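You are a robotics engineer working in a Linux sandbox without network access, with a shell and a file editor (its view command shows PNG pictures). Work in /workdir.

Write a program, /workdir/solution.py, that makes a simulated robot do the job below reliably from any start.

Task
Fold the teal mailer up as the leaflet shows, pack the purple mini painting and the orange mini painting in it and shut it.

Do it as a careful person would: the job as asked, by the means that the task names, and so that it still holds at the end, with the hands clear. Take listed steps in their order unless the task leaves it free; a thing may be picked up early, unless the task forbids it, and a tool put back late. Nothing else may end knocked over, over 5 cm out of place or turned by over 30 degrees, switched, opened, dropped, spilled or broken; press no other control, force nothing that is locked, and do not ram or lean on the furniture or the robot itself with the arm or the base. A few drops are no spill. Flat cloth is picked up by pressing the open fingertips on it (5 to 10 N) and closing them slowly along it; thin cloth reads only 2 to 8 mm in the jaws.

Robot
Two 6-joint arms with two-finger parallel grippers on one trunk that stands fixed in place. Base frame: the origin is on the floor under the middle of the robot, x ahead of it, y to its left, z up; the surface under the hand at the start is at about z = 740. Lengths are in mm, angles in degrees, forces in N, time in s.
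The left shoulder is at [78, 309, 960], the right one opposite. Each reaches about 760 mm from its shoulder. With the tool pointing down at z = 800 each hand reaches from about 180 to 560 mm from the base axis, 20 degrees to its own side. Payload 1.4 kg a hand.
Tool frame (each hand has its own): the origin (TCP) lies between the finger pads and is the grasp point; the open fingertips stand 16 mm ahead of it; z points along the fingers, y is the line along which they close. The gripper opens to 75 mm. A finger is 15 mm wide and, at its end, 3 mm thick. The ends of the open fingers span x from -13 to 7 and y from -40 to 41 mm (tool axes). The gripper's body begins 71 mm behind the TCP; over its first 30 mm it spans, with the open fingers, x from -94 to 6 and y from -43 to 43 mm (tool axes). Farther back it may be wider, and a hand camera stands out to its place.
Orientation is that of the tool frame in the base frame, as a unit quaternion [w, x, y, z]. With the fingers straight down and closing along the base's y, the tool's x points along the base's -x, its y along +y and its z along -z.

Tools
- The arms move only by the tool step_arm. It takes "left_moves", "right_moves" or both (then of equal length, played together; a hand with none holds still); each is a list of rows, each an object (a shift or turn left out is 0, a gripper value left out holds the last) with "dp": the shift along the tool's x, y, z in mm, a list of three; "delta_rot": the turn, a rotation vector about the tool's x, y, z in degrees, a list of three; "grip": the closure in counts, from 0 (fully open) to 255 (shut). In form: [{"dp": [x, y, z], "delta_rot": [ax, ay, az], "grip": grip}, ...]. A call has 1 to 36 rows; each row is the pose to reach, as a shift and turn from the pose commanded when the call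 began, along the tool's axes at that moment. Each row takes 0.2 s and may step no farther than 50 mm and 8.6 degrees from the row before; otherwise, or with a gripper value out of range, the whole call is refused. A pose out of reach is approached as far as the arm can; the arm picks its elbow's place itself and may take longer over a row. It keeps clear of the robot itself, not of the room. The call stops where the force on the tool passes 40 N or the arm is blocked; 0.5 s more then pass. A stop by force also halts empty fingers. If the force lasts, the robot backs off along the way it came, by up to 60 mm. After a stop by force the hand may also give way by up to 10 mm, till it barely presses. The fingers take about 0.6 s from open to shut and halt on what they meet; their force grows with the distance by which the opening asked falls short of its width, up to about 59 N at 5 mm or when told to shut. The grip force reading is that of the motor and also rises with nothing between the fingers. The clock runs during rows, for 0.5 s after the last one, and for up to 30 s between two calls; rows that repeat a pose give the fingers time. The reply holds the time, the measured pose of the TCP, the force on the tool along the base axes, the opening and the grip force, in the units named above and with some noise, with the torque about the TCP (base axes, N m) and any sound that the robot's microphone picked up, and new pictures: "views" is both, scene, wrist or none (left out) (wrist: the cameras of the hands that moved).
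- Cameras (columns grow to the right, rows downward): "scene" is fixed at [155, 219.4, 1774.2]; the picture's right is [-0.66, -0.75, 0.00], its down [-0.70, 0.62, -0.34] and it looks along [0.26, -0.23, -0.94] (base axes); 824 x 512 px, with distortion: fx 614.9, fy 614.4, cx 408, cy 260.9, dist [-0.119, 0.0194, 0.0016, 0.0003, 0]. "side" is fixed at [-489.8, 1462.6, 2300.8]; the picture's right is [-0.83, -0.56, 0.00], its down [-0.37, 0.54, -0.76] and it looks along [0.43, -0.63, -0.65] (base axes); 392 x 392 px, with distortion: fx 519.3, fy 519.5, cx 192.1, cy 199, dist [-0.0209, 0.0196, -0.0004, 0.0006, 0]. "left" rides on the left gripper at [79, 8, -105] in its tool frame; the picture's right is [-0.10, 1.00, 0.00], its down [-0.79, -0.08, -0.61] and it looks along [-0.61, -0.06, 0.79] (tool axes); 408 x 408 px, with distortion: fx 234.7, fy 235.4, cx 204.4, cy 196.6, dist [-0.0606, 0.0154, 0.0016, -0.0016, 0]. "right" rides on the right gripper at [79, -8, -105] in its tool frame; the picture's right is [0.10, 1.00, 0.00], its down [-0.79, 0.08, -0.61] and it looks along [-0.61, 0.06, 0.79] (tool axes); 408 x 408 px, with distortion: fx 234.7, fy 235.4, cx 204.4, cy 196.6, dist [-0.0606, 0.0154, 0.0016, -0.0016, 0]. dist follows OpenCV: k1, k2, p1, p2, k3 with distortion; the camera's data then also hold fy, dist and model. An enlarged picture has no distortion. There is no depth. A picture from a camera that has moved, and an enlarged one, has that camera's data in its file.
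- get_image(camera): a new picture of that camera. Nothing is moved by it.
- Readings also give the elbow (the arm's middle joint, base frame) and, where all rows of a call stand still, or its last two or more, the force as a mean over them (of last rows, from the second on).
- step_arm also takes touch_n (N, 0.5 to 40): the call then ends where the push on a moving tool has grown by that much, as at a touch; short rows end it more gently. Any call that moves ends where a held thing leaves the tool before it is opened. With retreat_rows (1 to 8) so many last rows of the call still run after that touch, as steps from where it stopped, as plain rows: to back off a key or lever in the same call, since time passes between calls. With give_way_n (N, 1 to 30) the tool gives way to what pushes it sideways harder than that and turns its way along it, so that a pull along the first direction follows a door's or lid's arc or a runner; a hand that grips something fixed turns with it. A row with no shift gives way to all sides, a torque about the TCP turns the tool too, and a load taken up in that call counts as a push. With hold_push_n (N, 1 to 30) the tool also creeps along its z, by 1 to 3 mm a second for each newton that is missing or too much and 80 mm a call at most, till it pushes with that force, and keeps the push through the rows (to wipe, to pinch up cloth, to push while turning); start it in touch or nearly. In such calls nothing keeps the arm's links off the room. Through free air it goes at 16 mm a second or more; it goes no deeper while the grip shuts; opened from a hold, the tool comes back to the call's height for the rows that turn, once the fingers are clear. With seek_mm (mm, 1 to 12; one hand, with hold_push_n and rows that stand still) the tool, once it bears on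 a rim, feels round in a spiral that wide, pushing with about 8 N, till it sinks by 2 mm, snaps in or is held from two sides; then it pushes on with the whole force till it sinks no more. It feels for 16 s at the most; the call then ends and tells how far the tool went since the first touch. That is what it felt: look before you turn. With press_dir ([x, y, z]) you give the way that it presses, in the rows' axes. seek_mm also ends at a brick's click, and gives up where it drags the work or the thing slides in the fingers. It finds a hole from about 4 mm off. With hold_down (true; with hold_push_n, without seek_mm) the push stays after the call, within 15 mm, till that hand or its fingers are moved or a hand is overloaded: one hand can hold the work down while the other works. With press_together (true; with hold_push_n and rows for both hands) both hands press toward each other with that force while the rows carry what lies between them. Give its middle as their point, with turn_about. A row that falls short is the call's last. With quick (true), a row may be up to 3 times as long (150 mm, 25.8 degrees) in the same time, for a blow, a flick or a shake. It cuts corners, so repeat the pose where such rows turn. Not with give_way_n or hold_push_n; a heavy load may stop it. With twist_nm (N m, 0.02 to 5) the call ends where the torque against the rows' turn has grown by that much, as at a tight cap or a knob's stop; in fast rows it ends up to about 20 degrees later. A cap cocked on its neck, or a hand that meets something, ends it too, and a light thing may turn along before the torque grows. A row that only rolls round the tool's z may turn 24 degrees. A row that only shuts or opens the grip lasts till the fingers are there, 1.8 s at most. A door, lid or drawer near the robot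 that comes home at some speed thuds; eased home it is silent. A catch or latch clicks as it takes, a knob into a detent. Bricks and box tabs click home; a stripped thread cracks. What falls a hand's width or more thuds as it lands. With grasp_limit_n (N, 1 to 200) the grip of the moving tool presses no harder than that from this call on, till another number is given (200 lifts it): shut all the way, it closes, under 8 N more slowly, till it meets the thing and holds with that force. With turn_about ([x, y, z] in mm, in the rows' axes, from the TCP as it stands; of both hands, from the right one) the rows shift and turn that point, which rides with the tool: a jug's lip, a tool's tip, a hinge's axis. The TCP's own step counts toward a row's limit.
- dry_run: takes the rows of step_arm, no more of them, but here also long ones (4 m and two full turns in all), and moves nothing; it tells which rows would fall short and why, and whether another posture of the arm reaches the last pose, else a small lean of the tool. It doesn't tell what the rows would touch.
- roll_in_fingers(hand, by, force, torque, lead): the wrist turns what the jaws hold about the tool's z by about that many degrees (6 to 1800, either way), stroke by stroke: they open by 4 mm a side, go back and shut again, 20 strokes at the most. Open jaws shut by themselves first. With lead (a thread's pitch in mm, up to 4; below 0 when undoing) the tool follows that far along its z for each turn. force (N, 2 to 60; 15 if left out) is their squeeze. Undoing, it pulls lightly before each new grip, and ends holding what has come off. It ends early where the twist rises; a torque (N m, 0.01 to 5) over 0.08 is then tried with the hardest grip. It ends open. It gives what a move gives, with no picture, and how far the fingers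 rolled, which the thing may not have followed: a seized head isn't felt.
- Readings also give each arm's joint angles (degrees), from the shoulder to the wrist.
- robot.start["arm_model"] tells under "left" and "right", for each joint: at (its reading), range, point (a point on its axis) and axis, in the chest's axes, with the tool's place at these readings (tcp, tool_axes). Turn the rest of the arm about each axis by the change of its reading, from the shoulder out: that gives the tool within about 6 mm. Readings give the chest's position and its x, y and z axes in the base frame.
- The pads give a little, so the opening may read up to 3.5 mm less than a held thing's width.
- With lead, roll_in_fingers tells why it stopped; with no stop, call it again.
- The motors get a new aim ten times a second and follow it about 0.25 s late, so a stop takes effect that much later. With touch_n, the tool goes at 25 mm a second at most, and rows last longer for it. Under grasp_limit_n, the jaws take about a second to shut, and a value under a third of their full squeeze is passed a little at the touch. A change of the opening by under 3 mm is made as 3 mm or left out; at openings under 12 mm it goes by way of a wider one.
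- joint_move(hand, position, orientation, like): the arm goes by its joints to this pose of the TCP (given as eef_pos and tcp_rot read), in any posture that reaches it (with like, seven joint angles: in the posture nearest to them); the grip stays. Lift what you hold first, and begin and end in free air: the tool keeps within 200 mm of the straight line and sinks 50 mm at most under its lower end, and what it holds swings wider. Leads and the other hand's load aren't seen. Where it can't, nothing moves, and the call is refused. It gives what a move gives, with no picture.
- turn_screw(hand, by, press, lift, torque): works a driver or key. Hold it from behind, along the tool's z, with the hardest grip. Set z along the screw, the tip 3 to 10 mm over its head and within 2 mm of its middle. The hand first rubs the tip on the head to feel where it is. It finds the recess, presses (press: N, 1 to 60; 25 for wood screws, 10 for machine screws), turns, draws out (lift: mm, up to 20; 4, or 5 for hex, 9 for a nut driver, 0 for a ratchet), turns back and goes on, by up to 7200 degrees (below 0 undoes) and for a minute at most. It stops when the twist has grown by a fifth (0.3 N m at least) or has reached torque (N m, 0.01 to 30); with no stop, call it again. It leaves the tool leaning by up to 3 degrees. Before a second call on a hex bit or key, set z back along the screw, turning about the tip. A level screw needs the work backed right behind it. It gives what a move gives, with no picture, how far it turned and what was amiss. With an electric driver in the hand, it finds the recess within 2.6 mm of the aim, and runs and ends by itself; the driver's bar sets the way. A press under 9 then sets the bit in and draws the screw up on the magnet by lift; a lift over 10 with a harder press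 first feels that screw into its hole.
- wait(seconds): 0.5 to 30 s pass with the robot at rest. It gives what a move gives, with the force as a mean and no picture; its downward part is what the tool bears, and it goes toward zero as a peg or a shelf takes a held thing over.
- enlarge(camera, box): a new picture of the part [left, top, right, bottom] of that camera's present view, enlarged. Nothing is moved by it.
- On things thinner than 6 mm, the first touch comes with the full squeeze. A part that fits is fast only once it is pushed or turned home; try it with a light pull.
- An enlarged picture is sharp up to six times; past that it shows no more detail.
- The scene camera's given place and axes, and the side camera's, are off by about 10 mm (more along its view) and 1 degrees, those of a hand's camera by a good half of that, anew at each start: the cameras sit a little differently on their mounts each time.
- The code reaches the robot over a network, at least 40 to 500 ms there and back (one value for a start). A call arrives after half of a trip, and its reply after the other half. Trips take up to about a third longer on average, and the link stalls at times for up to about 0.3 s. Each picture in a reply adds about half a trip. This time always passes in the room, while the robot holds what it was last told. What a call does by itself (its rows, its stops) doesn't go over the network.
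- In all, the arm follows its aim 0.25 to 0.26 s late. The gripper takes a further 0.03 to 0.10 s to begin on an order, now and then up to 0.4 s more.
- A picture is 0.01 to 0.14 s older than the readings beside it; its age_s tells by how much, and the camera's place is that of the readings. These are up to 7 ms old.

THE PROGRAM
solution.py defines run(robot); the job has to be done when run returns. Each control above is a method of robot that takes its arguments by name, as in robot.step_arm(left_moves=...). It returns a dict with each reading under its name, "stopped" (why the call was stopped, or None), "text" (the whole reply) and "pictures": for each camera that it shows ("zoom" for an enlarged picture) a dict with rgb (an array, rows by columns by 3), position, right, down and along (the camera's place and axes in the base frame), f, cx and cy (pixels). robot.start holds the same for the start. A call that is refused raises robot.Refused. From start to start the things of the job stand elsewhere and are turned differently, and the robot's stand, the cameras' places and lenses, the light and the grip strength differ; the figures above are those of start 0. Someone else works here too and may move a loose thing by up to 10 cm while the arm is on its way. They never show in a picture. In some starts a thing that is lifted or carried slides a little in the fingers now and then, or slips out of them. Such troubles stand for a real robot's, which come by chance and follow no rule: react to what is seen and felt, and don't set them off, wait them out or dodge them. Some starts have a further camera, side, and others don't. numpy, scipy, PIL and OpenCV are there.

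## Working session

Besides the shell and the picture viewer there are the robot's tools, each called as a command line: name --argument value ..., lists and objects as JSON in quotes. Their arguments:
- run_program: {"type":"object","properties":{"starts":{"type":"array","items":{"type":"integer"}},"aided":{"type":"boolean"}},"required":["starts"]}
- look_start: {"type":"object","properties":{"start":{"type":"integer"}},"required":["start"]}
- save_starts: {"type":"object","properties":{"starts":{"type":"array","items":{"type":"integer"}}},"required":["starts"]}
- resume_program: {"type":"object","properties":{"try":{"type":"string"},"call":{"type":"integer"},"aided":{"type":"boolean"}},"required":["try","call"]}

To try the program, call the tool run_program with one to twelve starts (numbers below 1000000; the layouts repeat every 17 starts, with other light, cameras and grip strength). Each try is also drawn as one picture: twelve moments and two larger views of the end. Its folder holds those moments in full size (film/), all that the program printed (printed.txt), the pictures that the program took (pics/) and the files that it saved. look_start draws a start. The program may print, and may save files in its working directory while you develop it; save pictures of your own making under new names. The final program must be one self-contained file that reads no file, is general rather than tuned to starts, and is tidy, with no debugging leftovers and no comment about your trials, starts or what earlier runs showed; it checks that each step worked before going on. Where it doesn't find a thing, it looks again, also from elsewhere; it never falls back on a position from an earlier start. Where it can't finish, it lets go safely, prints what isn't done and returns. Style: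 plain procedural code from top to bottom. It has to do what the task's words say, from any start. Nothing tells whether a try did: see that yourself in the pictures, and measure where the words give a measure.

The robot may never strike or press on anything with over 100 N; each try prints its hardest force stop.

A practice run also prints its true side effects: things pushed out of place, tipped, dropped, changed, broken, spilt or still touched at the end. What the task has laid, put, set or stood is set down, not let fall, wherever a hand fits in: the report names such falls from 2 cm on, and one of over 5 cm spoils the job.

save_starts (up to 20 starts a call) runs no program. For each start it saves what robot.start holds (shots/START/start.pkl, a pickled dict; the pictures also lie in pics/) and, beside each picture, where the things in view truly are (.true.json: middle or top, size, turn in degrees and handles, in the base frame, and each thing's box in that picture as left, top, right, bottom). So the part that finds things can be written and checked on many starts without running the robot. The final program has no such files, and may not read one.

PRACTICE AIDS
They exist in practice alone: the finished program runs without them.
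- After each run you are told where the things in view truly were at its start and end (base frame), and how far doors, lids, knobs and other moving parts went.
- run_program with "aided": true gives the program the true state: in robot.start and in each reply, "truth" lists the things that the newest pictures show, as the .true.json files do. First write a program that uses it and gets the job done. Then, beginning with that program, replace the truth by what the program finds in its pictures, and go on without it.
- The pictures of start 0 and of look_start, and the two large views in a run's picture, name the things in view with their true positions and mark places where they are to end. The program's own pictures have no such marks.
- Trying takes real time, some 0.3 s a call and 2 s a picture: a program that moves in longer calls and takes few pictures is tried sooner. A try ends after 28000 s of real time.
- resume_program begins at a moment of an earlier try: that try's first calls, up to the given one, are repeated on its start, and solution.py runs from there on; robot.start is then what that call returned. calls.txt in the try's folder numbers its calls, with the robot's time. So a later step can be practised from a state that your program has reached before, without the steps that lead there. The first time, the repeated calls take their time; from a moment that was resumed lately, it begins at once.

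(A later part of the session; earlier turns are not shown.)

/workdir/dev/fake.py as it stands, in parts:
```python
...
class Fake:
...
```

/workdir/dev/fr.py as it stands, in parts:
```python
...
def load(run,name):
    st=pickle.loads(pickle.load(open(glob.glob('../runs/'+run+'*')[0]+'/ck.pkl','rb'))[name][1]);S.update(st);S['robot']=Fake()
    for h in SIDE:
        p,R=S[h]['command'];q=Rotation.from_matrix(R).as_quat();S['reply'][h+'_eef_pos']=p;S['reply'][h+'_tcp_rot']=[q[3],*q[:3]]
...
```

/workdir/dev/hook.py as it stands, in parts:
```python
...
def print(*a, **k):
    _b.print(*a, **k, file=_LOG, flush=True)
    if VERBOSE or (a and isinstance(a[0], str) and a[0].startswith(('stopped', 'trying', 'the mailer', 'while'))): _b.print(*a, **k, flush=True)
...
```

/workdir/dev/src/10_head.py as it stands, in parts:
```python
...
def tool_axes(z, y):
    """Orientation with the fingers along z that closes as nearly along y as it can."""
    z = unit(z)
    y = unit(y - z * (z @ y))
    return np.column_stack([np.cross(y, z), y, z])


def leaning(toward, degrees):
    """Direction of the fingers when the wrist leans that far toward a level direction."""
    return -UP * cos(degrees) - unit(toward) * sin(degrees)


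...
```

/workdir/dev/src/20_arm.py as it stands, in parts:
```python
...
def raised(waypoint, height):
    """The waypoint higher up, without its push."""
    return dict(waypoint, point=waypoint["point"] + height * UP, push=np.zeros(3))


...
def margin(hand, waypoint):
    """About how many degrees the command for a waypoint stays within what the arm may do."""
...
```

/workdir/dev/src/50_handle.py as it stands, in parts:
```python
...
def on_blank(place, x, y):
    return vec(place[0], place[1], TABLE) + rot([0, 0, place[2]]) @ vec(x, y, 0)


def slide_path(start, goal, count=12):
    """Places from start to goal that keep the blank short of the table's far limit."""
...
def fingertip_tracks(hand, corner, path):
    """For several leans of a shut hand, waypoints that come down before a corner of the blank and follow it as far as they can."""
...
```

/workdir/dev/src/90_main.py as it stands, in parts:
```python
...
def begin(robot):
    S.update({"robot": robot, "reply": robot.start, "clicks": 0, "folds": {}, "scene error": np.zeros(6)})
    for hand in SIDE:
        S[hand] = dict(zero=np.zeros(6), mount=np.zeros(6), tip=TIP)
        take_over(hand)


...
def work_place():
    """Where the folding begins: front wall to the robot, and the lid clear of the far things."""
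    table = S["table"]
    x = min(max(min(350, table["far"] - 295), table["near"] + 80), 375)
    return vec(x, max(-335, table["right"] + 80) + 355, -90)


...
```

```bash
cd /workdir/dev; cat src/60_fold*
```

```text
# ---------------------------------------------------------------- folding
#
# Every move below is written for the right hand on the mailer's right side;
# for the left hand it is mirrored.

def sided(hand, x, y, z):
    """A direction of the mailer's frame, mirrored for the left hand."""
    return along(-SIDE[hand] * x, y, z)


def pose(hand, point, bearing, lean, roll, width=SHUT, push=(0, 0, 0), tip=TIP):
    """A waypoint whose wrist leans toward a bearing (0 is outward, 90 toward the lid).

    At roll 0 the hand's camera is on the upper side, at -90 on the side of lesser bearings.
    """
    toward = sided(hand, cos(bearing), sin(bearing), 0)
    axes = tool_axes(leaning(toward, lean), np.cross(UP, toward)) @ rot(-SIDE[hand] * roll * UP)
    return way(at(0, 0, 0) + sided(hand, *point), axes, width, sided(hand, *push), tip)


def wait(seconds):
    call("wait", seconds=seconds)


def carried(waypoint, place):
    """The waypoint as it would be if the mailer stood at another place."""
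    turn = rot((place[2] - S["place"][2]) * UP)
    return dict(waypoint, point=vec(*place[:2], TABLE) + turn @ (waypoint["point"] - at(0, 0, 0)), axes=turn @ waypoint["axes"])


def go_home(hand):
    """Go where the hand's camera sees the whole mailer from the side."""
    place = vec(*S["place"][:2], np.clip(S["place"][2], -90, -60))
    lookouts = [pose(hand, (185, y, 165), -15, 15, 155) for y in range(-int(np.clip(place[0] - 295, 45, 70)), -150, -15)]
    travel(hand, first_fit(hand, [carried(lookout, place) for lookout in lookouts]))


def look(hand, *loose):
    """Measure the mailer's place and the named folds afresh."""
    park(OTHER[hand])
    go_home(hand)
    locate(hand, loose)
    SEEN(loose)


def pinch_up(hand, crease, edge, outward, angle, sense, hold=6):
    """Start a fold on a flat panel; returns about the angle at which it is left standing.

    One fingertip presses beside the crease while the other closes on the panel's edge;
    the hand then rolls about the crease. sense is 1 if the tool's y is to point outward.
    """
    width = np.linalg.norm(vec(*edge) - vec(*crease)) + 1.5
    line = unit(sided(hand, *(vec(*edge) - vec(*crease)), 0))
    hinge = np.cross(sided(hand, *outward, 0), UP)
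    sense *= -SIDE[hand]
    slip = np.zeros(3)

    def grip(turn, jaws, press, share=0.0, height=0.0, out=0.0):
        """The outer fingertip bears a share of the press."""
        tilt = np.interp(turn, (10, 34), (0, 8))
        axes = rot(hinge * turn) @ tool_axes(-UP, sense * line) @ rot([0, -tilt, 0])
        offset = vec(0, sense * share * width, 0)
        point = at(0, 0, 3 + height) + sided(hand, *edge, 0) + (out - width) * line + slip + axes @ offset
        return way(point, axes, jaws, -press * UP, vec(5, -sense * width / 2, 16) + offset)

    travel(hand, grip(-5, width, 0, 1, 55, 6))
    locate(hand)
    move({hand: [grip(-5, width, 0, 1, 9, 6)]})
    settle(hand)
    against = grip(-5, width, 2, 1, 2, -2)
    move({hand: [grip(-5, width, 0, 1, 3, 6), grip(-5, width, 2, 1, 2, 6), against]}, step=2.5)
    catch_up({hand: against["point"]}, (1, 1, 0))
    slip += (true_tip(hand) - grip(-5, width, 2, 1)["point"]) * (1, 1, 0)
    move({hand: [grip(-2, width, 3, .6), grip(-2, width, 20, .4)]}, step=3, turn=1)
    move({hand: [grip(-2, width - 12, 20, .4)]}, grasp_limit_n=8)
    move({hand: [grip(-.5, width - 12, 20)]}, turn=.2)
    rep(hand)
    turns = [turn for turn in range(2, angle + 1, 2) if margin(hand, grip(turn, width, 20)) > 0]
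    move({hand: [grip(turn, width - 12, 20) for turn in turns]}, turn=2, grasp_limit_n=11)
    caught = opening(hand) > width - 11
    wait(hold if caught else .5)
    DBG('pinch', hand)
    move({hand: [grip(turn, width - 12, 20) for turn in turns[len(turns) // 2:][::-1]]})
    last = turns[len(turns) // 2]
    move({hand: [grip(last, width + 6, 10), grip(last, width + 6, 0, height=3)]}, grasp_limit_n=200)
    move({hand: [backed(here(hand), 45)]}, step=10)
    return .4 * turns[-1] if caught else 0


def first_fit(hand, options):
    """The first waypoint that the arm reaches with ease, else the one that it reaches best."""
    def ease(waypoint):
        return min(margin(hand, waypoint), margin(hand, raised(waypoint, 30)), 5)

    return max(options, key=ease)


def hold_down(hand, waypoint):
    """Pin the card to the table with the shut fingers."""
    travel(hand, raised(waypoint, 45))
    move({hand: [raised(waypoint, 8)]})
    settle(hand)
    move({hand: [raised(waypoint, 0), waypoint]}, step=3)


def let_up(hand):
    move({hand: [here(hand, push=-UP), here(hand, 8 * UP)]}, step=4)
    move({hand: [here(hand, 37 * UP)]})


def behind(name, folds, x, y, force):
    """Point just behind a folded panel, given on the flat blank, and a push on the panel there."""
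    axes, shift = panel_frames(np.zeros(3), folds)[name]
    return axes @ vec(x, y, HALF - 5) + shift - TABLE * UP, force * axes[:, 2]


def hold_side(hand, ys):
    """Pin a side wall that still lies flat."""
    hold_down(hand, first_fit(hand, [pose(hand, (146, y, 3), 0, 30, -90, push=(0, 0, -19)) for y in ys]))


def spatula(hand, point, bearing, lean, roll, push=(0, 0, 0), width=OPEN):
    """A waypoint for the tip of the lower finger of an open hand."""
    waypoint = pose(hand, point, bearing, lean, roll, width, push)
    return dict(waypoint, tip=vec(2, -np.sign(waypoint["axes"][2, 1]) * (width / 2 + 1.5), 16))


def back_lifter(angle, force=0.0, x=73):
    point, push = behind("back", {"back": angle}, x, np.interp(angle, (20, 60), (98, 104)), force)
    point[2] = max(point[2], 5)
    bearing, lean, roll = (np.interp(angle, (25, 50, 98), values) for values in ((-10, -10, 0), (66, 72, 72), (-90, -105, -145)))
    return spatula("right", point, bearing, lean, roll, push - (.15 * force, 0, 0))


def lift_back_ear():
    S["folds"]["right back ear"] = pinch_up("right", (85, 82), (137.6, 82), (1, 0), 40, -1)


def softness(hand):
    """Matrix of how many mm the tool's tip gives way for each N."""
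    arm = S[hand]
    torques = lever_arms(hand, arm_joints(hand, *arm["pose"])[0], arm["tip"])
    return 1000 * np.radians(torques.T @ (torques * (1 / STIFFNESS + FLEX)[:, None]))


def sweep(hand, pusher, angles, most=8, slack=5):
    """Push a panel round its crease, as hard as it takes for the fingertip to keep to its arc.

    The fingertip may stick to the card within slack of its place before it is dragged along.
    """
    force, drag = 1.0, np.zeros(3)
    for angle in angles:
        for _ in range(3):
            waypoint = pusher(angle, 1)
            normal = unit(waypoint["push"])
            drag -= normal * (normal @ drag)
            drag *= min(1 - slack / 15, (1 + .6 * force) / (np.linalg.norm(drag) + 1e-6))
            move({hand: [dict(waypoint, push=force * normal + drag)]}, step=6)
            lag = waypoint["point"] - true_tip(hand)
            behind_by = lag @ normal
            aside = lag - behind_by * normal
            lag -= aside * min(1, slack / (np.linalg.norm(aside) + 1e-6))
            more = .7 * np.linalg.solve(softness(hand) + np.eye(3), lag)
            force, drag = np.clip(force + more @ normal, 0, most), drag + more
            DBG2(angle, force, hand)
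            if behind_by < 5 or force == most:
                break
        if behind_by > 25:
            raise Trouble("a panel would not give way")


def on_panel(name, folds, x, y, slant, width, push=(0, 0, 0), hand="right"):
    """A waypoint that has a panel between the jaws at a point of the flat blank, the wrist toward a bearing."""
    axes, shift = panel_frames(S["place"], folds)[name]
    back = axes @ vec(-SIDE[hand] * cos(slant), sin(slant), 0)
    return way(axes @ vec(-SIDE[hand] * x, y, HALF) + shift, tool_axes(-back, -SIDE[hand] * axes[:, 2]), width, push)


def start_back_wall():
    """Take the back wall by its ear and bend it off the table."""
    def grip(angle, width, x=100, ear=32, down=0):
        return on_panel("right back ear", {"back": angle, "right back ear": ear}, x, 92, 10, width, -down * UP)

    entry = spatula("right", (150, 90, 5), 5, 60, -90, width=40)
    travel("right", raised(entry, 70))
    move({"right": [entry]})
    settle("right")
    move({"right": [spatula("right", (103, 91, 6), 10, 60, -90, width=40)]}, step=6)
    move({"right": [grip(0, width) for width in (30, 20, 10, 3)]}, step=3)
    move({"right": [grip(0, SHUT)]}, dwell=3, grasp_limit_n=GRIP)
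    DBG('grip', 'right')
    move({"right": [grip(angle, SHUT, down=min(3, angle / 8)) for angle in range(5, 56, 5)]}, turn=3)
    wait(6)
    DBG('held', 'right')
    move({"right": [grip(angle, SHUT, down=(angle - 25) / 10) for angle in range(50, 24, -5)]})
    move({"right": [grip(25, 24)]}, dwell=2, grasp_limit_n=200)
    move({"right": [grip(25, 24, x=170)]})
    S["folds"].update({"back": 24, "right back ear": 14})
    DBG('rest')


def stand_back_wall():
    """Lift the back wall by a finger slid under it."""
    hold_down("left", pose("left", (22, -10, 3), -35, 20, 150, push=(0, 0, -19)))
    first = max(5, S["folds"]["back"] - 12)
    travel("right", raised(back_lifter(first, x=160), 70))
    move({"right": [back_lifter(first, x=160)]})
    settle("right")
    move({"right": [back_lifter(first)]}, step=6)
    DBG('in', 'right')
    sweep("right", back_lifter, np.linspace(first + 14, 100, 10))
    wait(6)
    DBG('held', 'right', 'left')
    move({"right": [back_lifter(angle) for angle in range(90, 44, -5)]}, step=8)
    move({"right": [here("right", along(90, 0, 10))]})
    let_up("left")
    S["folds"]["back"] = 55
    DBG('rest')


def back_pusher(angle, force=0.0, out=0):
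    """Pushes high up, on the lid and its wing, where little force does it."""
    x, radius, bearing, lean = (np.interp(angle, (50, 75, 100, 125, 145), values) for values in (
        (104, 102, 88, 66, 58), (98, 112, 118, 114, 106), (0, 6, 15, 20, 20), (70, 68, 60, 45, 35)))
    point, push = behind("back", {"back": angle}, x + out, 56.5 + radius, force)
    return pose("right", point, bearing, lean, -90, push=push)


def front_pusher(angle, force=0.0, out=0):
    radius, bearing, lean, roll = (np.interp(angle, (8, 24, 36, 55, 85, 143), values) for values in (
        (47, 52, 54, 53, 49, 47), (-5, -20, -36, -42, -52, -55), (68, 62, 56, 56, 54, 42), (-90, -77, -63, -62, -72, -85)))
    point, push = behind("front", {"front": angle}, 70 + out, -56.5 - radius, force)
    point[2] = max(point[2], 2)
    return spatula("right", point, bearing, lean, roll, push)


def start_front_wall():
    S["folds"]["front"] = pinch_up("right", (72, -56.5), (72, -119.3), (0, -1), 50, 1, hold=10)


def raise_front_ear(entry):
    """Bend the front wall's ear up, so that it does not stop the finger that slides in under it."""
    def under(angle, force):
        point, push = behind("right front ear", {"front": fold("front"), "right front ear": angle}, 125, -96, force)
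        return dict(entry, point=at(*point), push=along(*push))

    move({"right": [dict(entry, point=at(124, -98, 2))] + [under(angle, 1.5) for angle in range(10, 71, 15)]}, step=5)
    wait(2)
    DBG('ear', 'right')
    move({"right": [under(angle, 0) for angle in (45, 20, 0)]}, step=8)


def crease_front_wall():
    hold_down("left", pose("left", (0, 32, 3), 0, 42, -165, push=(0, -3, -16)))
    first = max(0, S["folds"]["front"] - 14)
    entry = dict(front_pusher(first, out=80), push=along(-1, 0, -1))
    travel("right", raised(front_pusher(first, out=85), 70))
    move({"right": [raised(front_pusher(first, out=85), 5)]})
    settle("right")
    move({"right": [entry]}, step=5)
    if fold("front") < 35:
        raise_front_ear(entry)
    move({"right": [dict(front_pusher(first, out=out), push=entry["push"]) for out in (50, 0)]}, step=5)
    catch_up({"right": front_pusher(first)["point"]}, (1, 1, 0), 15)
    DBG('in', 'right')
    sweep("right", front_pusher, np.linspace(first + 14, 146, 15))
    wait(8)
    DBG('held', 'right', 'left')
    move({"right": [front_pusher(angle) for angle in range(140, 69, -5)]}, step=8)
    move({"right": [here("right", 60 * UP)]})
    let_up("left")
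    S["folds"]["front"] = 84
    DBG('rest')


def crease_back_wall():
    """Bend the back wall far over, so that it springs back to upright."""
    hold_side("left", range(-40, 41, 20))
    first = max(30, int(S["folds"]["back"]) - 10)
    travel("right", raised(back_pusher(first, out=50), 40))
    move({"right": [back_pusher(first, out=50), back_pusher(first)]}, step=10)
    DBG('in', 'right')
    sweep("right", back_pusher, np.linspace(first + 15, 144, 11), most=2)
    wait(8)
    DBG('held', 'right', 'left')
    move({"right": [back_pusher(angle) for angle in range(140, 74, -5)]}, step=12)
    move({"right": [here("right", along(70, 0, 20))]})
    let_up("left")
    S["folds"]["back"] = 84
    DBG('rest')


def ear_pusher(hand, end):
    name = "right %s ear" % end
    slants = {"back": ((15, 12, 0, -15, -30, -45), (58,) * 6, (-76,) * 6),
              "front": ((-62, -50, -30, -18, -12, 0), (30, 36, 44, 46, 46, 46), (-82, -70, -60, -60, -58, -42))}[end]

    def pusher(angle, force=0.0):
        folds = {end: S["folds"][end] + 6 * cos(angle), name: angle}
        point, push = behind(name, folds, np.interp(angle, (0, 45), (128, 125)), 84 if end == "back" else -84, force)
        return pose(hand, point, *(np.interp(angle, (0, 45, 75, 100, 125, 155), values) for values in slants), push=push)

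    return pusher


def fold_ear(hand, end):
    """Bend an ear far into the box, so that it springs back to the side's line."""
    name, pusher = "%s %s ear" % (hand, end), ear_pusher(hand, end)
    first = S["folds"].get(name, 0) - 14
    travel(hand, backed(pusher(first), 20))
    move({hand: [pusher(first)]}, step=10)
    sweep(hand, pusher, np.linspace(first + 24, 158, 9), most=2.5)
    wait(4)
    move({hand: [pusher(angle) for angle in range(150, 69, -10)]}, step=12)
    move({hand: [backed(here(hand), 40)]})
    S["folds"].update({name: 90, end: min(S["folds"][end], 66)})
    DBG('rest')


def side_folds(outer, over, hand="right"):
    """Folds of a side whose inner wall is turned by an angle against its outer wall."""
    top = np.interp(over, (20, 60, 180), (0, 22, 90))
    return {hand + " outer": outer, hand + " top": top, hand + " inner": over - top}


def straddling(hand, lean, tilt):
    """Orientation that closes across a side wall, the wrist leaning outward and tilted toward the front."""
    wrist = sided(hand, sin(lean) * cos(tilt), -sin(tilt), cos(lean) * cos(tilt))
    return tool_axes(-wrist, SIDE[hand] * sided(hand, cos(lean), 0, -sin(lean)))


def side_roller(hand):
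    """The upper fingertip lifts a side and turns it over; the lower one then backs the outer wall."""
    def pusher(angle, force=0.0):
        outer, over = (np.interp(angle, (0, 20, 42, 68, 94, 120, 146, 166, 271), values) for values in (
            (0, 0, 12, 30, 50, 70, 88, 91, 91), (0, 20, 30, 38, 44, 50, 58, 75, 180)))
        x, y = np.interp(angle, (120, 166, 271), (198, 191, 202)), np.interp(angle, (42, 120, 200, 260), (0, -15, -15, -10))
        upper, push = behind("right inner", side_folds(outer, over), x, y, force)
        upper[2] = max(upper[2], 2)
        lean = np.interp(angle, (20, 94, 146, 166, 190, 213, 236, 259), (53, 58, 54, 45, 31, 20, 10, 0))
        axes = straddling(hand, lean, np.interp(angle, (42, 146, 180), (8, 30, 33)))
        width = min(np.interp(angle, (68, 120), (SHUT, 58)), (96 - upper[0]) / cos(lean) - 3 if angle > 146 else OPEN)
        tip = vec(2, -SIDE[hand] * (width / 2 + 1.5), 16)
        return way(at(0, 0, 0) + sided(hand, *upper), axes, width, sided(hand, *push), tip)

    return pusher


def clamp(hand, waypoint, distance, squeeze=GRIP):
    """Close the jaws on a standing panel, coming from a distance along the fingers."""
    travel(hand, backed(waypoint, distance))
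    move({hand: [waypoint]}, step=12)
    move({hand: [dict(waypoint, width=SHUT)]}, dwell=4, grasp_limit_n=squeeze)
    if opening(hand) < .8:
        raise Trouble("the %s hand missed the card" % hand)


def bear_down(hand, press):
    """Press the mailer on the table by the panel that the hand holds."""
    move({hand: [here(hand, push=-press * UP)]})


def let_go(hand, distance=50, rise=0):
    move({hand: [dict(eased(hand), width=32)]}, dwell=2, grasp_limit_n=200)
    move({hand: [raised(backed(here(hand), distance), rise)]})


def front_grip(hands, places):
    """A hand that can follow the standing front wall to all the places, and its grip beside the notch."""
    axes, shift = panel_frames(S["place"], {"front": np.clip(fold("front"), 76, 87)})["front"]
    options = [(hand, way(axes @ vec(-28 * sense, -98, HALF) + shift, tool_axes(axes[:, 1], sense * axes[:, 2]), 40))
               for hand in hands for sense in (1, -1)]
    return max(options, key=lambda option: min(margin(option[0], raised(carried(option[1], place), z))
                                               for place in places for z in (0, 40)))


def is_near(goal):
    change = goal - S["place"]
    return abs(change[0]) < 8 and abs(change[1]) < 22 and abs(wrap(change[2])) < 5


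def shift_mailer(goal, hands=SIDE):
    """Slide the mailer to a place by its front wall, or by the back wall's ear while the front wall is down."""
    for _ in range(5):
        if is_near(goal):
            return
        places = np.linspace(S["place"], vec(*goal[:2], S["place"][2] + wrap(goal[2] - S["place"][2])), 6)
        if fold("front") > 64 or fold("back") > 64 or fold("right back ear") > 45:
            hand, grasp = front_grip(hands, places)
        else:
            folds = {"back": fold("back"), "right back ear": np.clip(fold("right back ear"), 20, 35)}
            hand, grasp = "right", on_panel("right back ear", folds, 114, 92, 10, 36)
        park(OTHER[hand])
        clamp(hand, grasp, 50)
        path = [dict(carried(grasp, place), width=SHUT, push=-UP) for place in places]
        move({hand: path}, step=8)
        catch_up({hand: path[-1]["point"]}, (1, 1, 0), 15)
        let_go(hand)
        S["place"] = places[-1]
        look(hand, *([] if locked("right") else ["front", "back"]))
    raise Trouble("the mailer could not be slid into place")


def locked(hand):
    return hand + " outer" in S["folds"]


def right_walls():
    """Set the end walls upright again, after folding their ears has leant them outward."""
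    _, grasp = front_grip(["left"], [S["place"]])
    park("right")
    clamp("left", grasp, 45)
    turn, hinge = rot(along(-1, 0, 0) * (90 - np.clip(fold("front"), 76, 87))), at(0, -56.5, HALF)
    move({"left": [way(hinge + turn @ (grasp["point"] - hinge), turn @ grasp["axes"], SHUT, -8 * UP)]})
    S["folds"]["front"] = 88
    travel("right", back_pusher(50, out=50))
    move({"right": [back_pusher(50), back_pusher(75, .4), back_pusher(98, .8)]}, step=9, dwell=3)
    DBG('held', 'right')
    move({"right": [back_pusher(76), back_pusher(76, out=60)]}, step=12)
    let_go("left")
    S["folds"].update(front=81, back=81)


def lid_holder(hand, back, width, press=0.0, tipped=0.0):
    """A waypoint that holds the lid by an upper corner, the box tipped toward this hand."""
    turn, edge = rot(np.cross(UP, sided(hand, 1, 0, 0)) * tipped), at(0, 0, 0) + sided(hand, 88, 0, 0)
    folds = {"back": min(back, 90), "lid": max(back - 90, 0)}
    level = on_panel("lid", folds, 60, 208, 20, width, -press * UP, hand)
    return dict(level, point=edge + turn @ (level["point"] - edge), axes=turn @ level["axes"])


def hold_lid(hand):
    """Hold the box by its lid, leaning back so far that a side can pass the lid's wing."""
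    clamp(hand, lid_holder(hand, fold("back"), 50), 85, 30)
    move({hand: [lid_holder(hand, 86, SHUT, 3)]}, step=5)
    S["folds"]["back"] = 86


def seat_tabs(hand, clicks):
    """Squeeze the inner wall upright, rocking its tabs over the base, then press them home till both have clicked."""
    def squeeze(x, lean, width):
        return way(at(0, 0, 0) + sided(hand, x, -8, 21), straddling(hand, lean, 33), width)

    move({hand: [squeeze(79, 0, 20), squeeze(81, 4, 12)]}, turn=2, grasp_limit_n=25)
    for lean, force in ((8, 25), (13, 32), (17, 40)):
        move({hand: [squeeze(83, lean, SHUT)]}, turn=2, dwell=3, grasp_limit_n=force)
        move({hand: [squeeze(85, -3, SHUT)]}, turn=2, dwell=1)
        rep(hand)
        if opening(hand) < 11:
            break
    truth('squeezed')
    wall = true_tip(hand)
    top = way(wall + sided(hand, -1, -12, TABLE + 67 - wall[2]), straddling(hand, 0, 26), SHUT)
    move({hand: [dict(eased(hand), width=24)]}, dwell=2, grasp_limit_n=200)
    move({hand: [dict(raised(top, 14), width=24)]}, step=10)
    move({hand: [raised(top, 6)]}, dwell=2)
    settle(hand)
    move({hand: [top, dict(top, push=-7 * UP)]}, step=3, dwell=1)
    if S["clicks"] < clicks + 2:
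        move({hand: [dict(top, push=-16 * UP)]}, dwell=2)
    DBG('pressed', hand)
    let_up(hand)


def roll_side(hand):
    """Raise a side, roll its inner wall over the ears and lock its tabs in the base."""
    holder, roller, clicks = OTHER[hand], side_roller(hand), S["clicks"]

    def low(x, z):
        return dict(roller(0), point=at(0, 0, 0) + sided(hand, x, 0, z))

    travel(hand, low(240, 40))
    hold_lid(holder)
    move({hand: [low(238, 6)], holder: [lid_holder(holder, 86, SHUT, 0, 7)]}, step=8, turn=2)
    settle(hand)
    DBG('tipped', holder)
    move({hand: [low(203, 5)]}, step=6)
    move({hand: [roller(34, .5)], holder: [lid_holder(holder, 86, SHUT, 1)]}, step=5, turn=2)
    move({holder: [lid_holder(holder, 86, SHUT, 6)]})
    sweep(hand, roller, np.linspace(46, 152, 10), most=6, slack=0)
    DBG('passed', hand)
    move({holder: [lid_holder(holder, 90 if locked(holder) else 94, SHUT, 6)]}, step=5)
    sweep(hand, roller, np.linspace(164, 259, 9), most=5, slack=0)
    DBG('rolled', hand)
    seat_tabs(hand, clicks)
    if S["clicks"] > clicks:
        S["folds"].update(side_folds(90, 180, hand), front=88, back=90)
    let_go(holder, 85)
    DBG('rest')
```

```bash
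cd /workdir/dev; cat src/70_lid*; cat fake.py fs.py fk.py
```

```text
# ---------------------------------------------------------------- packing

def packing_place():
    """Where the box stands with its lid alongside the right arm, clear of the wrist."""
    x = np.clip(S["table"]["near"] + 112, 375, 410)
    return vec(x, 20, np.degrees(np.arctan2(320, x - 60)) - 174)


def over_box(x, y, z, width=SHUT, press=0.0):
    return way(at(x, y, z), tool_axes(-UP, along(0, -1, 0)), width, -press * UP)


def round_the_lid(width):
    """Waypoints from behind the lid, round its wing, to over the box."""
    return [over_box(*point, width) for point in ((270, 110, 50), (250, 20, 88), (230, -8, 88), (14, -3, 88))]


def in_box(colour, layer):
    """Whether the right camera, from over the box, sees a painting lie within the walls, on so many others."""
    seen = see_painting(photo("right"), colour, 2 * HALF + layer * PAINTING[2])
    print('  in_box', seen and (loc(vec(*seen[0][:2], 0)), seen[0][2] - S["place"][2], seen[1]))
    if not seen or seen[1] > 8:
        return False
    corners = CORNERS @ rot([0, 0, seen[0][2]]).T + vec(*seen[0][:2], TABLE) - at(0, 0, 0)
    return (abs(corners @ rot([0, 0, S["place"][2]]))[:, :2] < (86, 62)).all()


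def pack(colour, layer):
    """Lay a painting in the box, on as many others as layer says; True if it is then seen to lie there."""
    rest = 2 * HALF + layer * PAINTING[2] + 5
    park("right")
    take_painting(colour, level=True)
    move({"right": [here("right", 20 * UP)]})
    path = round_the_lid(SHUT)
    for leg in (route("right", here("right"), path[0])[1], path[1:3], path[3:]):
        if holds_painting():
            move({"right": leg}, step=24)
    if holds_painting():
        settle("right")
        move({"right": [over_box(14, -3, rest + 3), over_box(14, -3, rest, press=2)]}, step=7)
        move({"right": [dict(eased("right"), width=59)]}, dwell=2, grasp_limit_n=200)
        move({"right": [here("right", (88 - rest) * UP)]}, step=10)
    else:
        print("the %s painting slipped out of the fingers" % colour)
        travel("right", over_box(14, -3, 88, 59))
    packed = in_box(colour, layer)
    move({"right": [over_box(230, -8, 88, 59)]}, step=30)
    DBG('packed')
    return packed


# ---------------------------------------------------------------- the lid

def wing_pusher(hand):
    def pusher(angle, force=0.0):
        point, push = behind("right wing", {"back": 90, "right wing": angle}, 121, 176, force)
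        return pose(hand, point, 10 - .425 * max(angle, 0), np.interp(angle, (0, 28), (64, 72)), -120, push=push)

    return pusher


def flap_pusher(angle, force=0.0):
    point, push = behind("flap", {"back": 90, "flap": angle}, 25, 272, force)
    slants = (np.interp(angle, (0, 25, 80), values) for values in ((9, 14, 15), (73, 68, 50), (-110, -120, -120)))
    return pose("right", point, *slants, push=push)


def crease(hand, name, pusher, over, rest, most):
    """Bend a panel so far that it springs back to about where it belongs."""
    first = fold(name) - 14
    travel(hand, backed(pusher(first), 20))
    move({hand: [pusher(first)]}, step=12)
    sweep(hand, pusher, np.arange(over, first + 16, -14)[::-1], most)
    wait(4)
    DBG('held', hand)
    move({hand: [pusher(angle) for angle in range(over - 5, rest - 25, -10)]}, step=12)
    move({hand: [backed(here(hand), 60)]})
    S["folds"][name] = rest
    DBG('rest')


def astride(hand, lid, flap=119, spare=0, force=0.0, ahead=0):
    """One fingertip is on the lid and the other holds the flap in; ahead slides the first to the lid's edge."""
    lean = np.interp(lid, (0, 30, 55, 67, 90), (6, 22, 35, 40, 32))
    folds, jaw = {"back": 90, "lid": lid, "flap": flap}, vec(0, cos(lean), sin(lean))
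    on_flap, (edge, normal) = behind("flap", folds, 8, 263.5, 1)[0], behind("lid", folds, 8, 219, 1)
    width = (edge - on_flap) @ normal / (jaw @ normal) + spare
    point = ahead * edge + (1 - ahead) * (on_flap + width * jaw)
    axes = tool_axes(-sided(hand, sin(20), -sin(lean) * cos(20), cos(lean) * cos(20)), SIDE[hand] * along(*jaw))
    return way(at(0, 0, 0) + sided(hand, *point), axes, width - 3, force * sided(hand, *normal), vec(2, SIDE[hand] * width / 2, 16))


def shut_lid(hand):
    """Swing the lid down with its flap held in till the flap is behind the front wall."""
    holder = OTHER[hand]
    hold_down(holder, pose(holder, (86, 0, 68), 0, 30, -90, push=(0, 0, -15)))
    start, first = np.clip(fold("lid"), 0, 40), fold("flap") - 16
    travel(hand, backed(astride(hand, start, first, 24), 20))
    move({hand: [astride(hand, start, flap, 20) for flap in np.linspace(first, 118, 6)] + [astride(hand, start)]}, step=8)
    DBG('astride', hand)
    sweep(hand, lambda lid, force: astride(hand, lid, force=force), np.linspace(start + 8, 54, 6), most=6, slack=0)
    DBG('54', hand)
    sweep(hand, lambda lid, force: astride(hand, lid, force=force), (60, 66), most=6, slack=0)
    DBG('66', hand)
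    sweep(hand, lambda lid, force: astride(hand, lid, force=force, ahead=1), (69, 76, 83), most=5, slack=0)
    DBG('83', hand)
    let_up(hand)
    let_up(holder)
    S["folds"].update(lid=82, flap=92)
    DBG('rest')


def press_lid(hand):
    """Press the lid home; True if it went level with the walls."""
    hold_down(hand, pose(hand, (0, -46, 68), 0, 25, -90, push=(0, 0, -12)))
    wait(2)
    DBG('pressed', hand)
    level = true_tip(hand)[2] < TABLE + 70
    let_up(hand)
    S["folds"].update(lid=90, flap=90)
    DBG('rest')
    return level


"""run step code without physics: reports IK limits, beam and arm-to-arm gaps"""
from clr import *
import clr,sys,pickle
LOW={};LIM=dict(ik=3,beam=6,arm=8,fore=15)
def where():
    f=sys._getframe();o=[]
    while f: o.append('%s'%(f.f_code.co_name));f=f.f_back
    return '<'.join([x for x in o if not x.startswith(('where','step_arm','send','move','<','note','call','f','trial')) or x.startswith('fold')][:2])
def note(kind,h,v,extra=''):
    k=(kind,h[0],where())
    if not v>=LIM[kind] and not v>=LOW.get(k,(99,))[0]: LOW[k]=(round(float(v)) if v==v else -999,extra)
def fore_gap(h,q):
    J=arm_pose(h,q)[3];P=np.linspace(J[2],J[3],8)[:,::2]-(159,852)
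    return (np.linalg.norm(np.maximum(P,0),axis=1)+np.minimum(P.max(1),0)).min()-40
class Fake:
    Refused=KeyError
    def step_arm(s,**k):
        r=dict(S['reply'],text='',stopped=None);n=max(len(k.get(h+'_moves',())) for h in SIDE);seq={}
        for h in SIDE:
            p0,R0=read_pose(h);seq[h]=[(p0,R0,r[h+'_opening'])]*n
            if h+'_moves' in k:
                pr=np.zeros(3);rr=np.eye(3);seq[h]=[]
                for row in k[h+'_moves']:
                    if 'grip' in row: r[h+'_opening']=max(75*(1-row['grip']/255),s.stop)
                    d=np.linalg.norm(vec(*row['dp'])-pr);a=np.linalg.norm(rotvec(rr.T@rot(row['delta_rot'])));pr=vec(*row['dp']);rr=rot(row['delta_rot'])
                    if d>50 or a>8.6: print('  ROW too long',h,round(d),round(a,1),where())
                    p,R=p0+R0@pr,R0@rr;seq[h].append((p,R,r[h+'_opening']));q,m=arm_joints(h,p,R)
                    note('ik',h,m+2,str(q));note('beam',h,beam_gap(h,q,r[h+'_opening']));note('fore',h,fore_gap(h,q))
                q=Rotation.from_matrix(R).as_quat();r[h+'_eef_pos']=p;r[h+'_tcp_rot']=[q[3],*q[:3]]
        for a,b in list(zip(seq['left'],seq['right']))[::-2]:
            note('arm','-',arm_gap(*[hand_balls(h,way(x[0],x[1],tip=vec(0,0,0)),x[2]) for h,x in (('left',a),('right',b))]))
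        return r
    def wait(s,seconds): return S['reply']
    stop=58
    start={h+k:v for h in SIDE for k,v in(('_eef_pos',[300,280*SIDE[h],950]),('_tcp_rot',[0,0,1,0]),('_opening',75))}
clr.locate=lambda *a,**k:None;clr.settle=lambda *a:None;clr.DBG=lambda *a:None;clr.ZOOM=clr.DBG2=lambda *a:None;clr.true_tip=lambda h:clr.here(h)["point"]
clr.loc=lambda p:rot([0,0,-S["place"][2]])@(p-at(0,0,0));clr.print=lambda *a,**k:None if a[0]=="   " else print(*a,**k);clr.rep=clr.truth=clr.peek=clr.ck=clr.SEEN=lambda *a:None
def trial(f,places=((300,20,-90),(350,20,-90),(430,30,-90)),table=None):
    for p in places:
        begin(Fake());S['place']=vec(*p);S['table']=table or dict(near=p[0]-135,far=p[0]+300,right=-450);LOW.clear()
        try: f()
        except Trouble as e: print(p,'TROUBLE',e,[l.split(' in ')[-1] for l in __import__('traceback').format_exc().split('\n') if 'File' in l][-4:])
        print(p,'; '.join(f'{k[0]} {k[1]} {k[2]} {v[0]} {v[1]}' for k,v in LOW.items()))
from fake import *
import json,glob
Fake.stop=0
TAB=pickle.load(open('tabs.pkl','rb')) if glob.glob('tabs.pkl') else {}
for s in map(int,sys.argv[1:] or range(17)):
    t=[x for f in sorted(glob.glob(f'/workdir/shots/{s}/pics/*.true.json')) for x in json.load(open(f))] if 0 else None
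    p,tab=TAB[s];print('== start',s,tab)
    trial(lambda:(park('left','right'),slide_blank(work_place())),[p],tab)
from fake import *
import time,sys
clr.rep=clr.truth=clr.peek=clr.ck=clr.SEEN=lambda *a:None
Fake.stop=2.5
def full(): return {'front':89,'back':90,**{f'{h} {e} ear':90 for h in SIDE for e in ('front','back')},**side_folds(90,180,'left'),**side_folds(90,180,'right')}
def st(folds):
    S['folds']=folds
    for h in SIDE: S[h]['pose']=read_pose(h)
def drag():
    for b,e in ((40,20),(52,35)):
        p=S['place'];st({'back':b,'right back ear':e});look('right');shift_mailer(vec(430 if p[0]>360 else 393,30,-90));S['place']=p
def front():
    st({'back':46,'right back ear':25});look('right');Fake.stop=58;start_front_wall();Fake.stop=2.5;look('right');crease_front_wall();look('right');shift_mailer(folding_place())
def back():
    st({'back':46,'right back ear':25,'front':82});look('right');crease_back_wall();look('right')
def walls():
    st({'back':62,'front':62,**{f'{h} {e} ear':90 for h in SIDE for e in ('front','back')}});look('right');right_walls();look('right');roll_side('right')
def ear():
    st({});look('right');Fake.stop=50;lift_back_ear();Fake.stop=2.5;look('right');start_back_wall();look('right');stand_back_wall();look('right')
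P=lambda *xs:[(x,y,-90) for x,y in xs]
for f,ps in ((ear,P((295,0),(350,20),(380,45))),(drag,P((295,0),(350,45),(375,20))),(front,P((386,0),(400,45),(436,20))),(back,P((358,0),(366,20),(374,42))),(walls,P((358,0),(374,42)))):
    if len(sys.argv)<2 or f.__name__ in sys.argv: print('==',f.__name__);trial(f,ps)
```

```bash
cd /workdir/dev; cat clr.py | head -30; cat > /tmp/a.py <<'EOF'
import sys; sys.path.insert(0,'/workdir/dev')
from fake import *
TAB=pickle.load(open('tabs.pkl','rb'))
for s in (3,):
    p,tab=TAB[s];begin(Fake());S['place']=vec(*p);S['table']=tab
    path=slide_path(S['place'],work_place()); print(p,tab,work_place()); print(np.round(path))
    for c in sorted({c for pair in CORNER_PAIRS for c in pair}):
        for h in SIDE:
            print(c,h,on_blank(path[0],*c).round(),[(l,len(t)) for l,t,b in fingertip_tracks(h,c,path)])
EOF
python3 /tmp/a.py
```

```text
import glob
exec(''.join(open(f).read() for f in sorted(glob.glob('/workdir/dev/src/*.py'))))
from scipy.spatial import cKDTree
np.set_printoptions(precision=0,suppress=True,linewidth=200)
def _box(x0,x1,y0,y1,z0,z1,s=5):
    g=np.stack(np.meshgrid(*[np.linspace(a,b,max(2,int((b-a)/s)+1)) for a,b in((x0,x1),(y0,y1),(z0,z1))],indexing='ij'),-1)
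    m=np.ones(g.shape[:3],bool);m[1:-1,1:-1,1:-1]=0;return g[m]
ZS=[-60,-50,-47,-40,-30,-20,-10,0,16]
_F=np.vstack([_box(np.interp(z,ZS,[-95,-95,-95,-73,-55,-42,-31,-20,-3]),7,0,np.interp(z,ZS,[23,23,21,17,13,9.5,7,5,2.5]),z,z,2.5) for z in np.arange(16,-60,-2.)])
def _caps(a,b,r):
    L=np.linalg.norm(b-a);d=(b-a)/L;u=unit(np.cross(d,vec(.3,.5,.8)));v=np.cross(d,u)
    return np.array([a+d*s+r*(u*cos(t)+v*sin(t)) for s in np.arange(0,L+1,8) for t in range(0,360,15)])
_B=np.vstack([_box(-95,7,-43,43,-84,-56),_caps(vec(-44,0,-84),vec(-44,0,-200),29),_box(-95,-70,-15,15,-105,-84)])
_C=np.vstack([_caps(vec(-16,0,-119),vec(75,0,-119),5),_box(72,99,-20,20,-132,-104)])
def cloud(h,w,width):
    R=w['axes'];p=w['point']-R@w['tip'];q,m=arm_joints(h,p,R);_,_,A,J=arm_pose(h,q)
    f=np.vstack([_F+(0,width/2,0),(_F+(0,width/2,0))*(1,-1,1)])
    tipm=f[:,2]>6
    return {'tip':f[tipm]@R.T+p,'fin':f[~tipm]@R.T+p,'body':_B@R.T+p,'cam':_C@R.T+p,'arm':np.vstack([_caps(J[4]+unit(J[4]-J[3])*30,J[3],42),_caps(J[3],J[2],38),_caps(J[4],J[4]+96*A[4],33),_caps(J[4]+95*A[4],J[4]+96*A[4],16)])},q,m
def pdist(P,name,fr):
    L=(P-fr[1])@fr[0];c=vec(*PANELS[name][3]);n=np.roll(c,-1,0);e=n-c
    t=np.clip((((L[:,None,:2]-c)*e).sum(2))/(e*e).sum(1),0,1);d=np.linalg.norm(L[:,None,:2]-c-t[...,None]*e,axis=2).min(1)
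    x,y=L[:,0,None],L[:,1,None]
    ins=(((c[:,1]>y)!=(n[:,1]>y))&(x<c[:,0]+(y-c[:,1])*e[:,0]/(e[:,1]+1e-9))).sum(1)%2==1
    return np.hypot(np.where(ins,0,d),np.maximum(abs(L[:,2]-1.5)-1.5,0)).min()
def ab(n): return ''.join(w[0] for w in n.split()).upper() if ' ' in n else n
def clear(tag,folds,lim=10,**hands):
    fr=panel_frames(S['place'],folds);out=[];cl={}
    for h,w in hands.items():
        c,q,m=cloud(h,w,w['width'] or 0);cl[h]=np.vstack(list(c.values()));o=[f'{h[0]} m{m:.0f}']
[ 306.  155. -166.] {'near': 95.0, 'far': 625.0, 'right': -500.0} [330.  20. -90.]
[[ 306.  155. -166.]
 [ 306.  146. -160.]
 [ 306.  137. -153.]
 [ 306.  127. -147.]
 [ 306.  117. -141.]
 [ 307.  106. -134.]
 [ 309.   95. -128.]
 [ 311.   83. -122.]
 [ 313.   71. -115.]
 [ 317.   58. -109.]
 [ 320.   46. -103.]
 [ 325.   33.  -96.]
 [ 330.   20.  -90.]]
(-144, -64) left [430. 252. 740.] [(15, 12), (20, 14), (25, 9), (20, 14), (35, 7), (45, 6)]
(-144, -64) right [430. 252. 740.] [(15, 0), (20, 0), (25, 0), (20, 0), (35, 0), (45, 14)]
(-144, 64) left [461. 128. 740.] [(15, 14), (20, 14), (25, 14), (20, 14), (35, 14), (45, 14)]
(-144, 64) right [461. 128. 740.] [(15, 0), (20, 0), (25, 2), (20, 0), (35, 14), (45, 14)]
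(-100, 123) left [433.  60. 740.] [(15, 14), (20, 14), (25, 14), (20, 14), (35, 14), (45, 14)]
(-100, 123) right [433.  60. 740.] [(15, 4), (20, 7), (25, 14), (20, 7), (35, 14), (45, 14)]
(100, 123) left [239.  11. 740.] [(15, 0), (20, 14), (25, 0), (20, 0), (35, 0), (45, 0)]
(100, 123) right [239.  11. 740.] [(15, 0), (20, 0), (25, 0), (20, 0), (35, 0), (45, 0)]
(144, -64) left [151. 182. 740.] [(15, 0), (20, 0), (25, 0), (20, 0), (35, 0), (45, 0)]
(144, -64) right [151. 182. 740.] [(15, 0), (20, 0), (25, 0), (20, 0), (35, 0), (45, 0)]
(144, 64) left [182.  58. 740.] [(15, 0), (20, 0), (25, 0), (20, 0), (35, 0), (45, 0)]
(144, 64) right [182.  58. 740.] [(15, 0), (20, 0), (25, 0), (20, 0), (35, 0), (45, 0)]
```

```bash
cd /workdir/dev; cat > /tmp/a.py <<'EOF'
import sys; sys.path.insert(0,'/workdir/dev')
from fake import *
begin(Fake())
hand='right'
for pt in ((239,11),(235,0),(215,0),(200,-60),(190,-150),(182,58)):
  point=vec(*pt,740);res=[]
  for lean in (0,10,15,20,30,40,50):
    for bearing in range(0,181,15):
      for roll in range(0,360,45):
        toward=vec(cos(bearing),SIDE[hand]*sin(bearing),0)
        axes=tool_axes(leaning(toward,lean),np.cross(UP,toward))@rot(-SIDE[hand]*roll*UP)
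        m=min(min(margin(hand,w),margin(hand,raised(w,50))) for w in [way(point,axes,SHUT,4*vec(cos(a),sin(a),0)-2*UP) for a in (0,120,240)])
        res.append((round(m,1),lean,bearing,roll))
  res.sort(reverse=True);print(pt,res[:14])
EOF
python3 /tmp/a.py | sed 's/np.float64//g'
```

```text
(239, 11) [((26.3), 50, 30, 0), ((23.7), 50, 30, 225), ((23.7), 40, 30, 0), ((22.6), 50, 30, 315), ((22.6), 40, 30, 270), ((22.3), 40, 15, 45), ((21.8), 50, 30, 270), ((21.4), 50, 45, 0), ((20.6), 50, 45, 270), ((20.3), 40, 30, 315), ((20.2), 30, 0, 45), ((19.7), 30, 15, 315), ((19.6), 50, 45, 225), ((19.5), 30, 15, 270)]
(235, 0) [((25.3), 50, 30, 0), ((23.7), 50, 30, 315), ((23.0), 50, 30, 270), ((22.4), 40, 30, 0), ((22.3), 50, 30, 225), ((22.1), 40, 15, 45), ((21.2), 40, 30, 270), ((20.6), 50, 30, 45), ((20.1), 50, 45, 0), ((20.1), 30, 0, 45), ((19.7), 40, 15, 0), ((19.3), 50, 45, 270), ((19.1), 40, 30, 315), ((18.5), 30, 15, 315)]
(215, 0) [((19.3), 40, 15, 315), ((18.5), 50, 30, 315), ((18.5), 50, 30, 0), ((18.5), 40, 15, 0), ((18.2), 50, 30, 270), ((18.0), 50, 15, 45), ((15.9), 40, 15, 270), ((15.6), 40, 30, 0), ((15.5), 50, 30, 225), ((15.4), 50, 30, 45), ((15.3), 40, 15, 45), ((14.9), 40, 0, 45), ((14.5), 30, 0, 315), ((14.4), 40, 30, 270)]
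(200, -60) [((18.2), 50, 15, 0), ((17.5), 50, 15, 315), ((15.9), 40, 0, 0), ((15.2), 50, 15, 270), ((14.6), 40, 15, 0), ((14.2), 50, 15, 45), ((14.2), 40, 15, 315), ((14.0), 50, 30, 315), ((13.8), 40, 0, 315), ((13.7), 50, 30, 0), ((13.3), 50, 30, 270), ((13.0), 40, 0, 45), ((11.6), 50, 0, 45), ((11.4), 40, 0, 270)]
(190, -150) [((16.1), 50, 0, 0), ((15.3), 50, 15, 0), ((15.0), 50, 15, 315), ((14.7), 50, 0, 315), ((14.1), 50, 0, 45), ((13.9), 40, 0, 0), ((12.7), 50, 0, 270), ((12.0), 50, 15, 270), ((12.0), 40, 15, 0), ((11.6), 50, 30, 315), ((11.5), 50, 15, 45), ((11.3), 50, 0, 90), ((11.2), 50, 30, 0), ((11.0), 40, 15, 315)]
(182, 58) [((11.9), 50, 15, 315), ((11.8), 50, 15, 0), ((10.1), 40, 0, 0), ((9.1), 50, 15, 270), ((8.7), 40, 15, 0), ((8.2), 40, 15, 315), ((7.9), 50, 15, 45), ((7.3), 50, 30, 315), ((7.2), 50, 30, 0), ((7.0), 50, 30, 270), ((7.0), 40, 0, 45), ((6.0), 30, 0, 0), ((5.8), 40, 0, 315), ((5.7), 40, 0, 270)]
```

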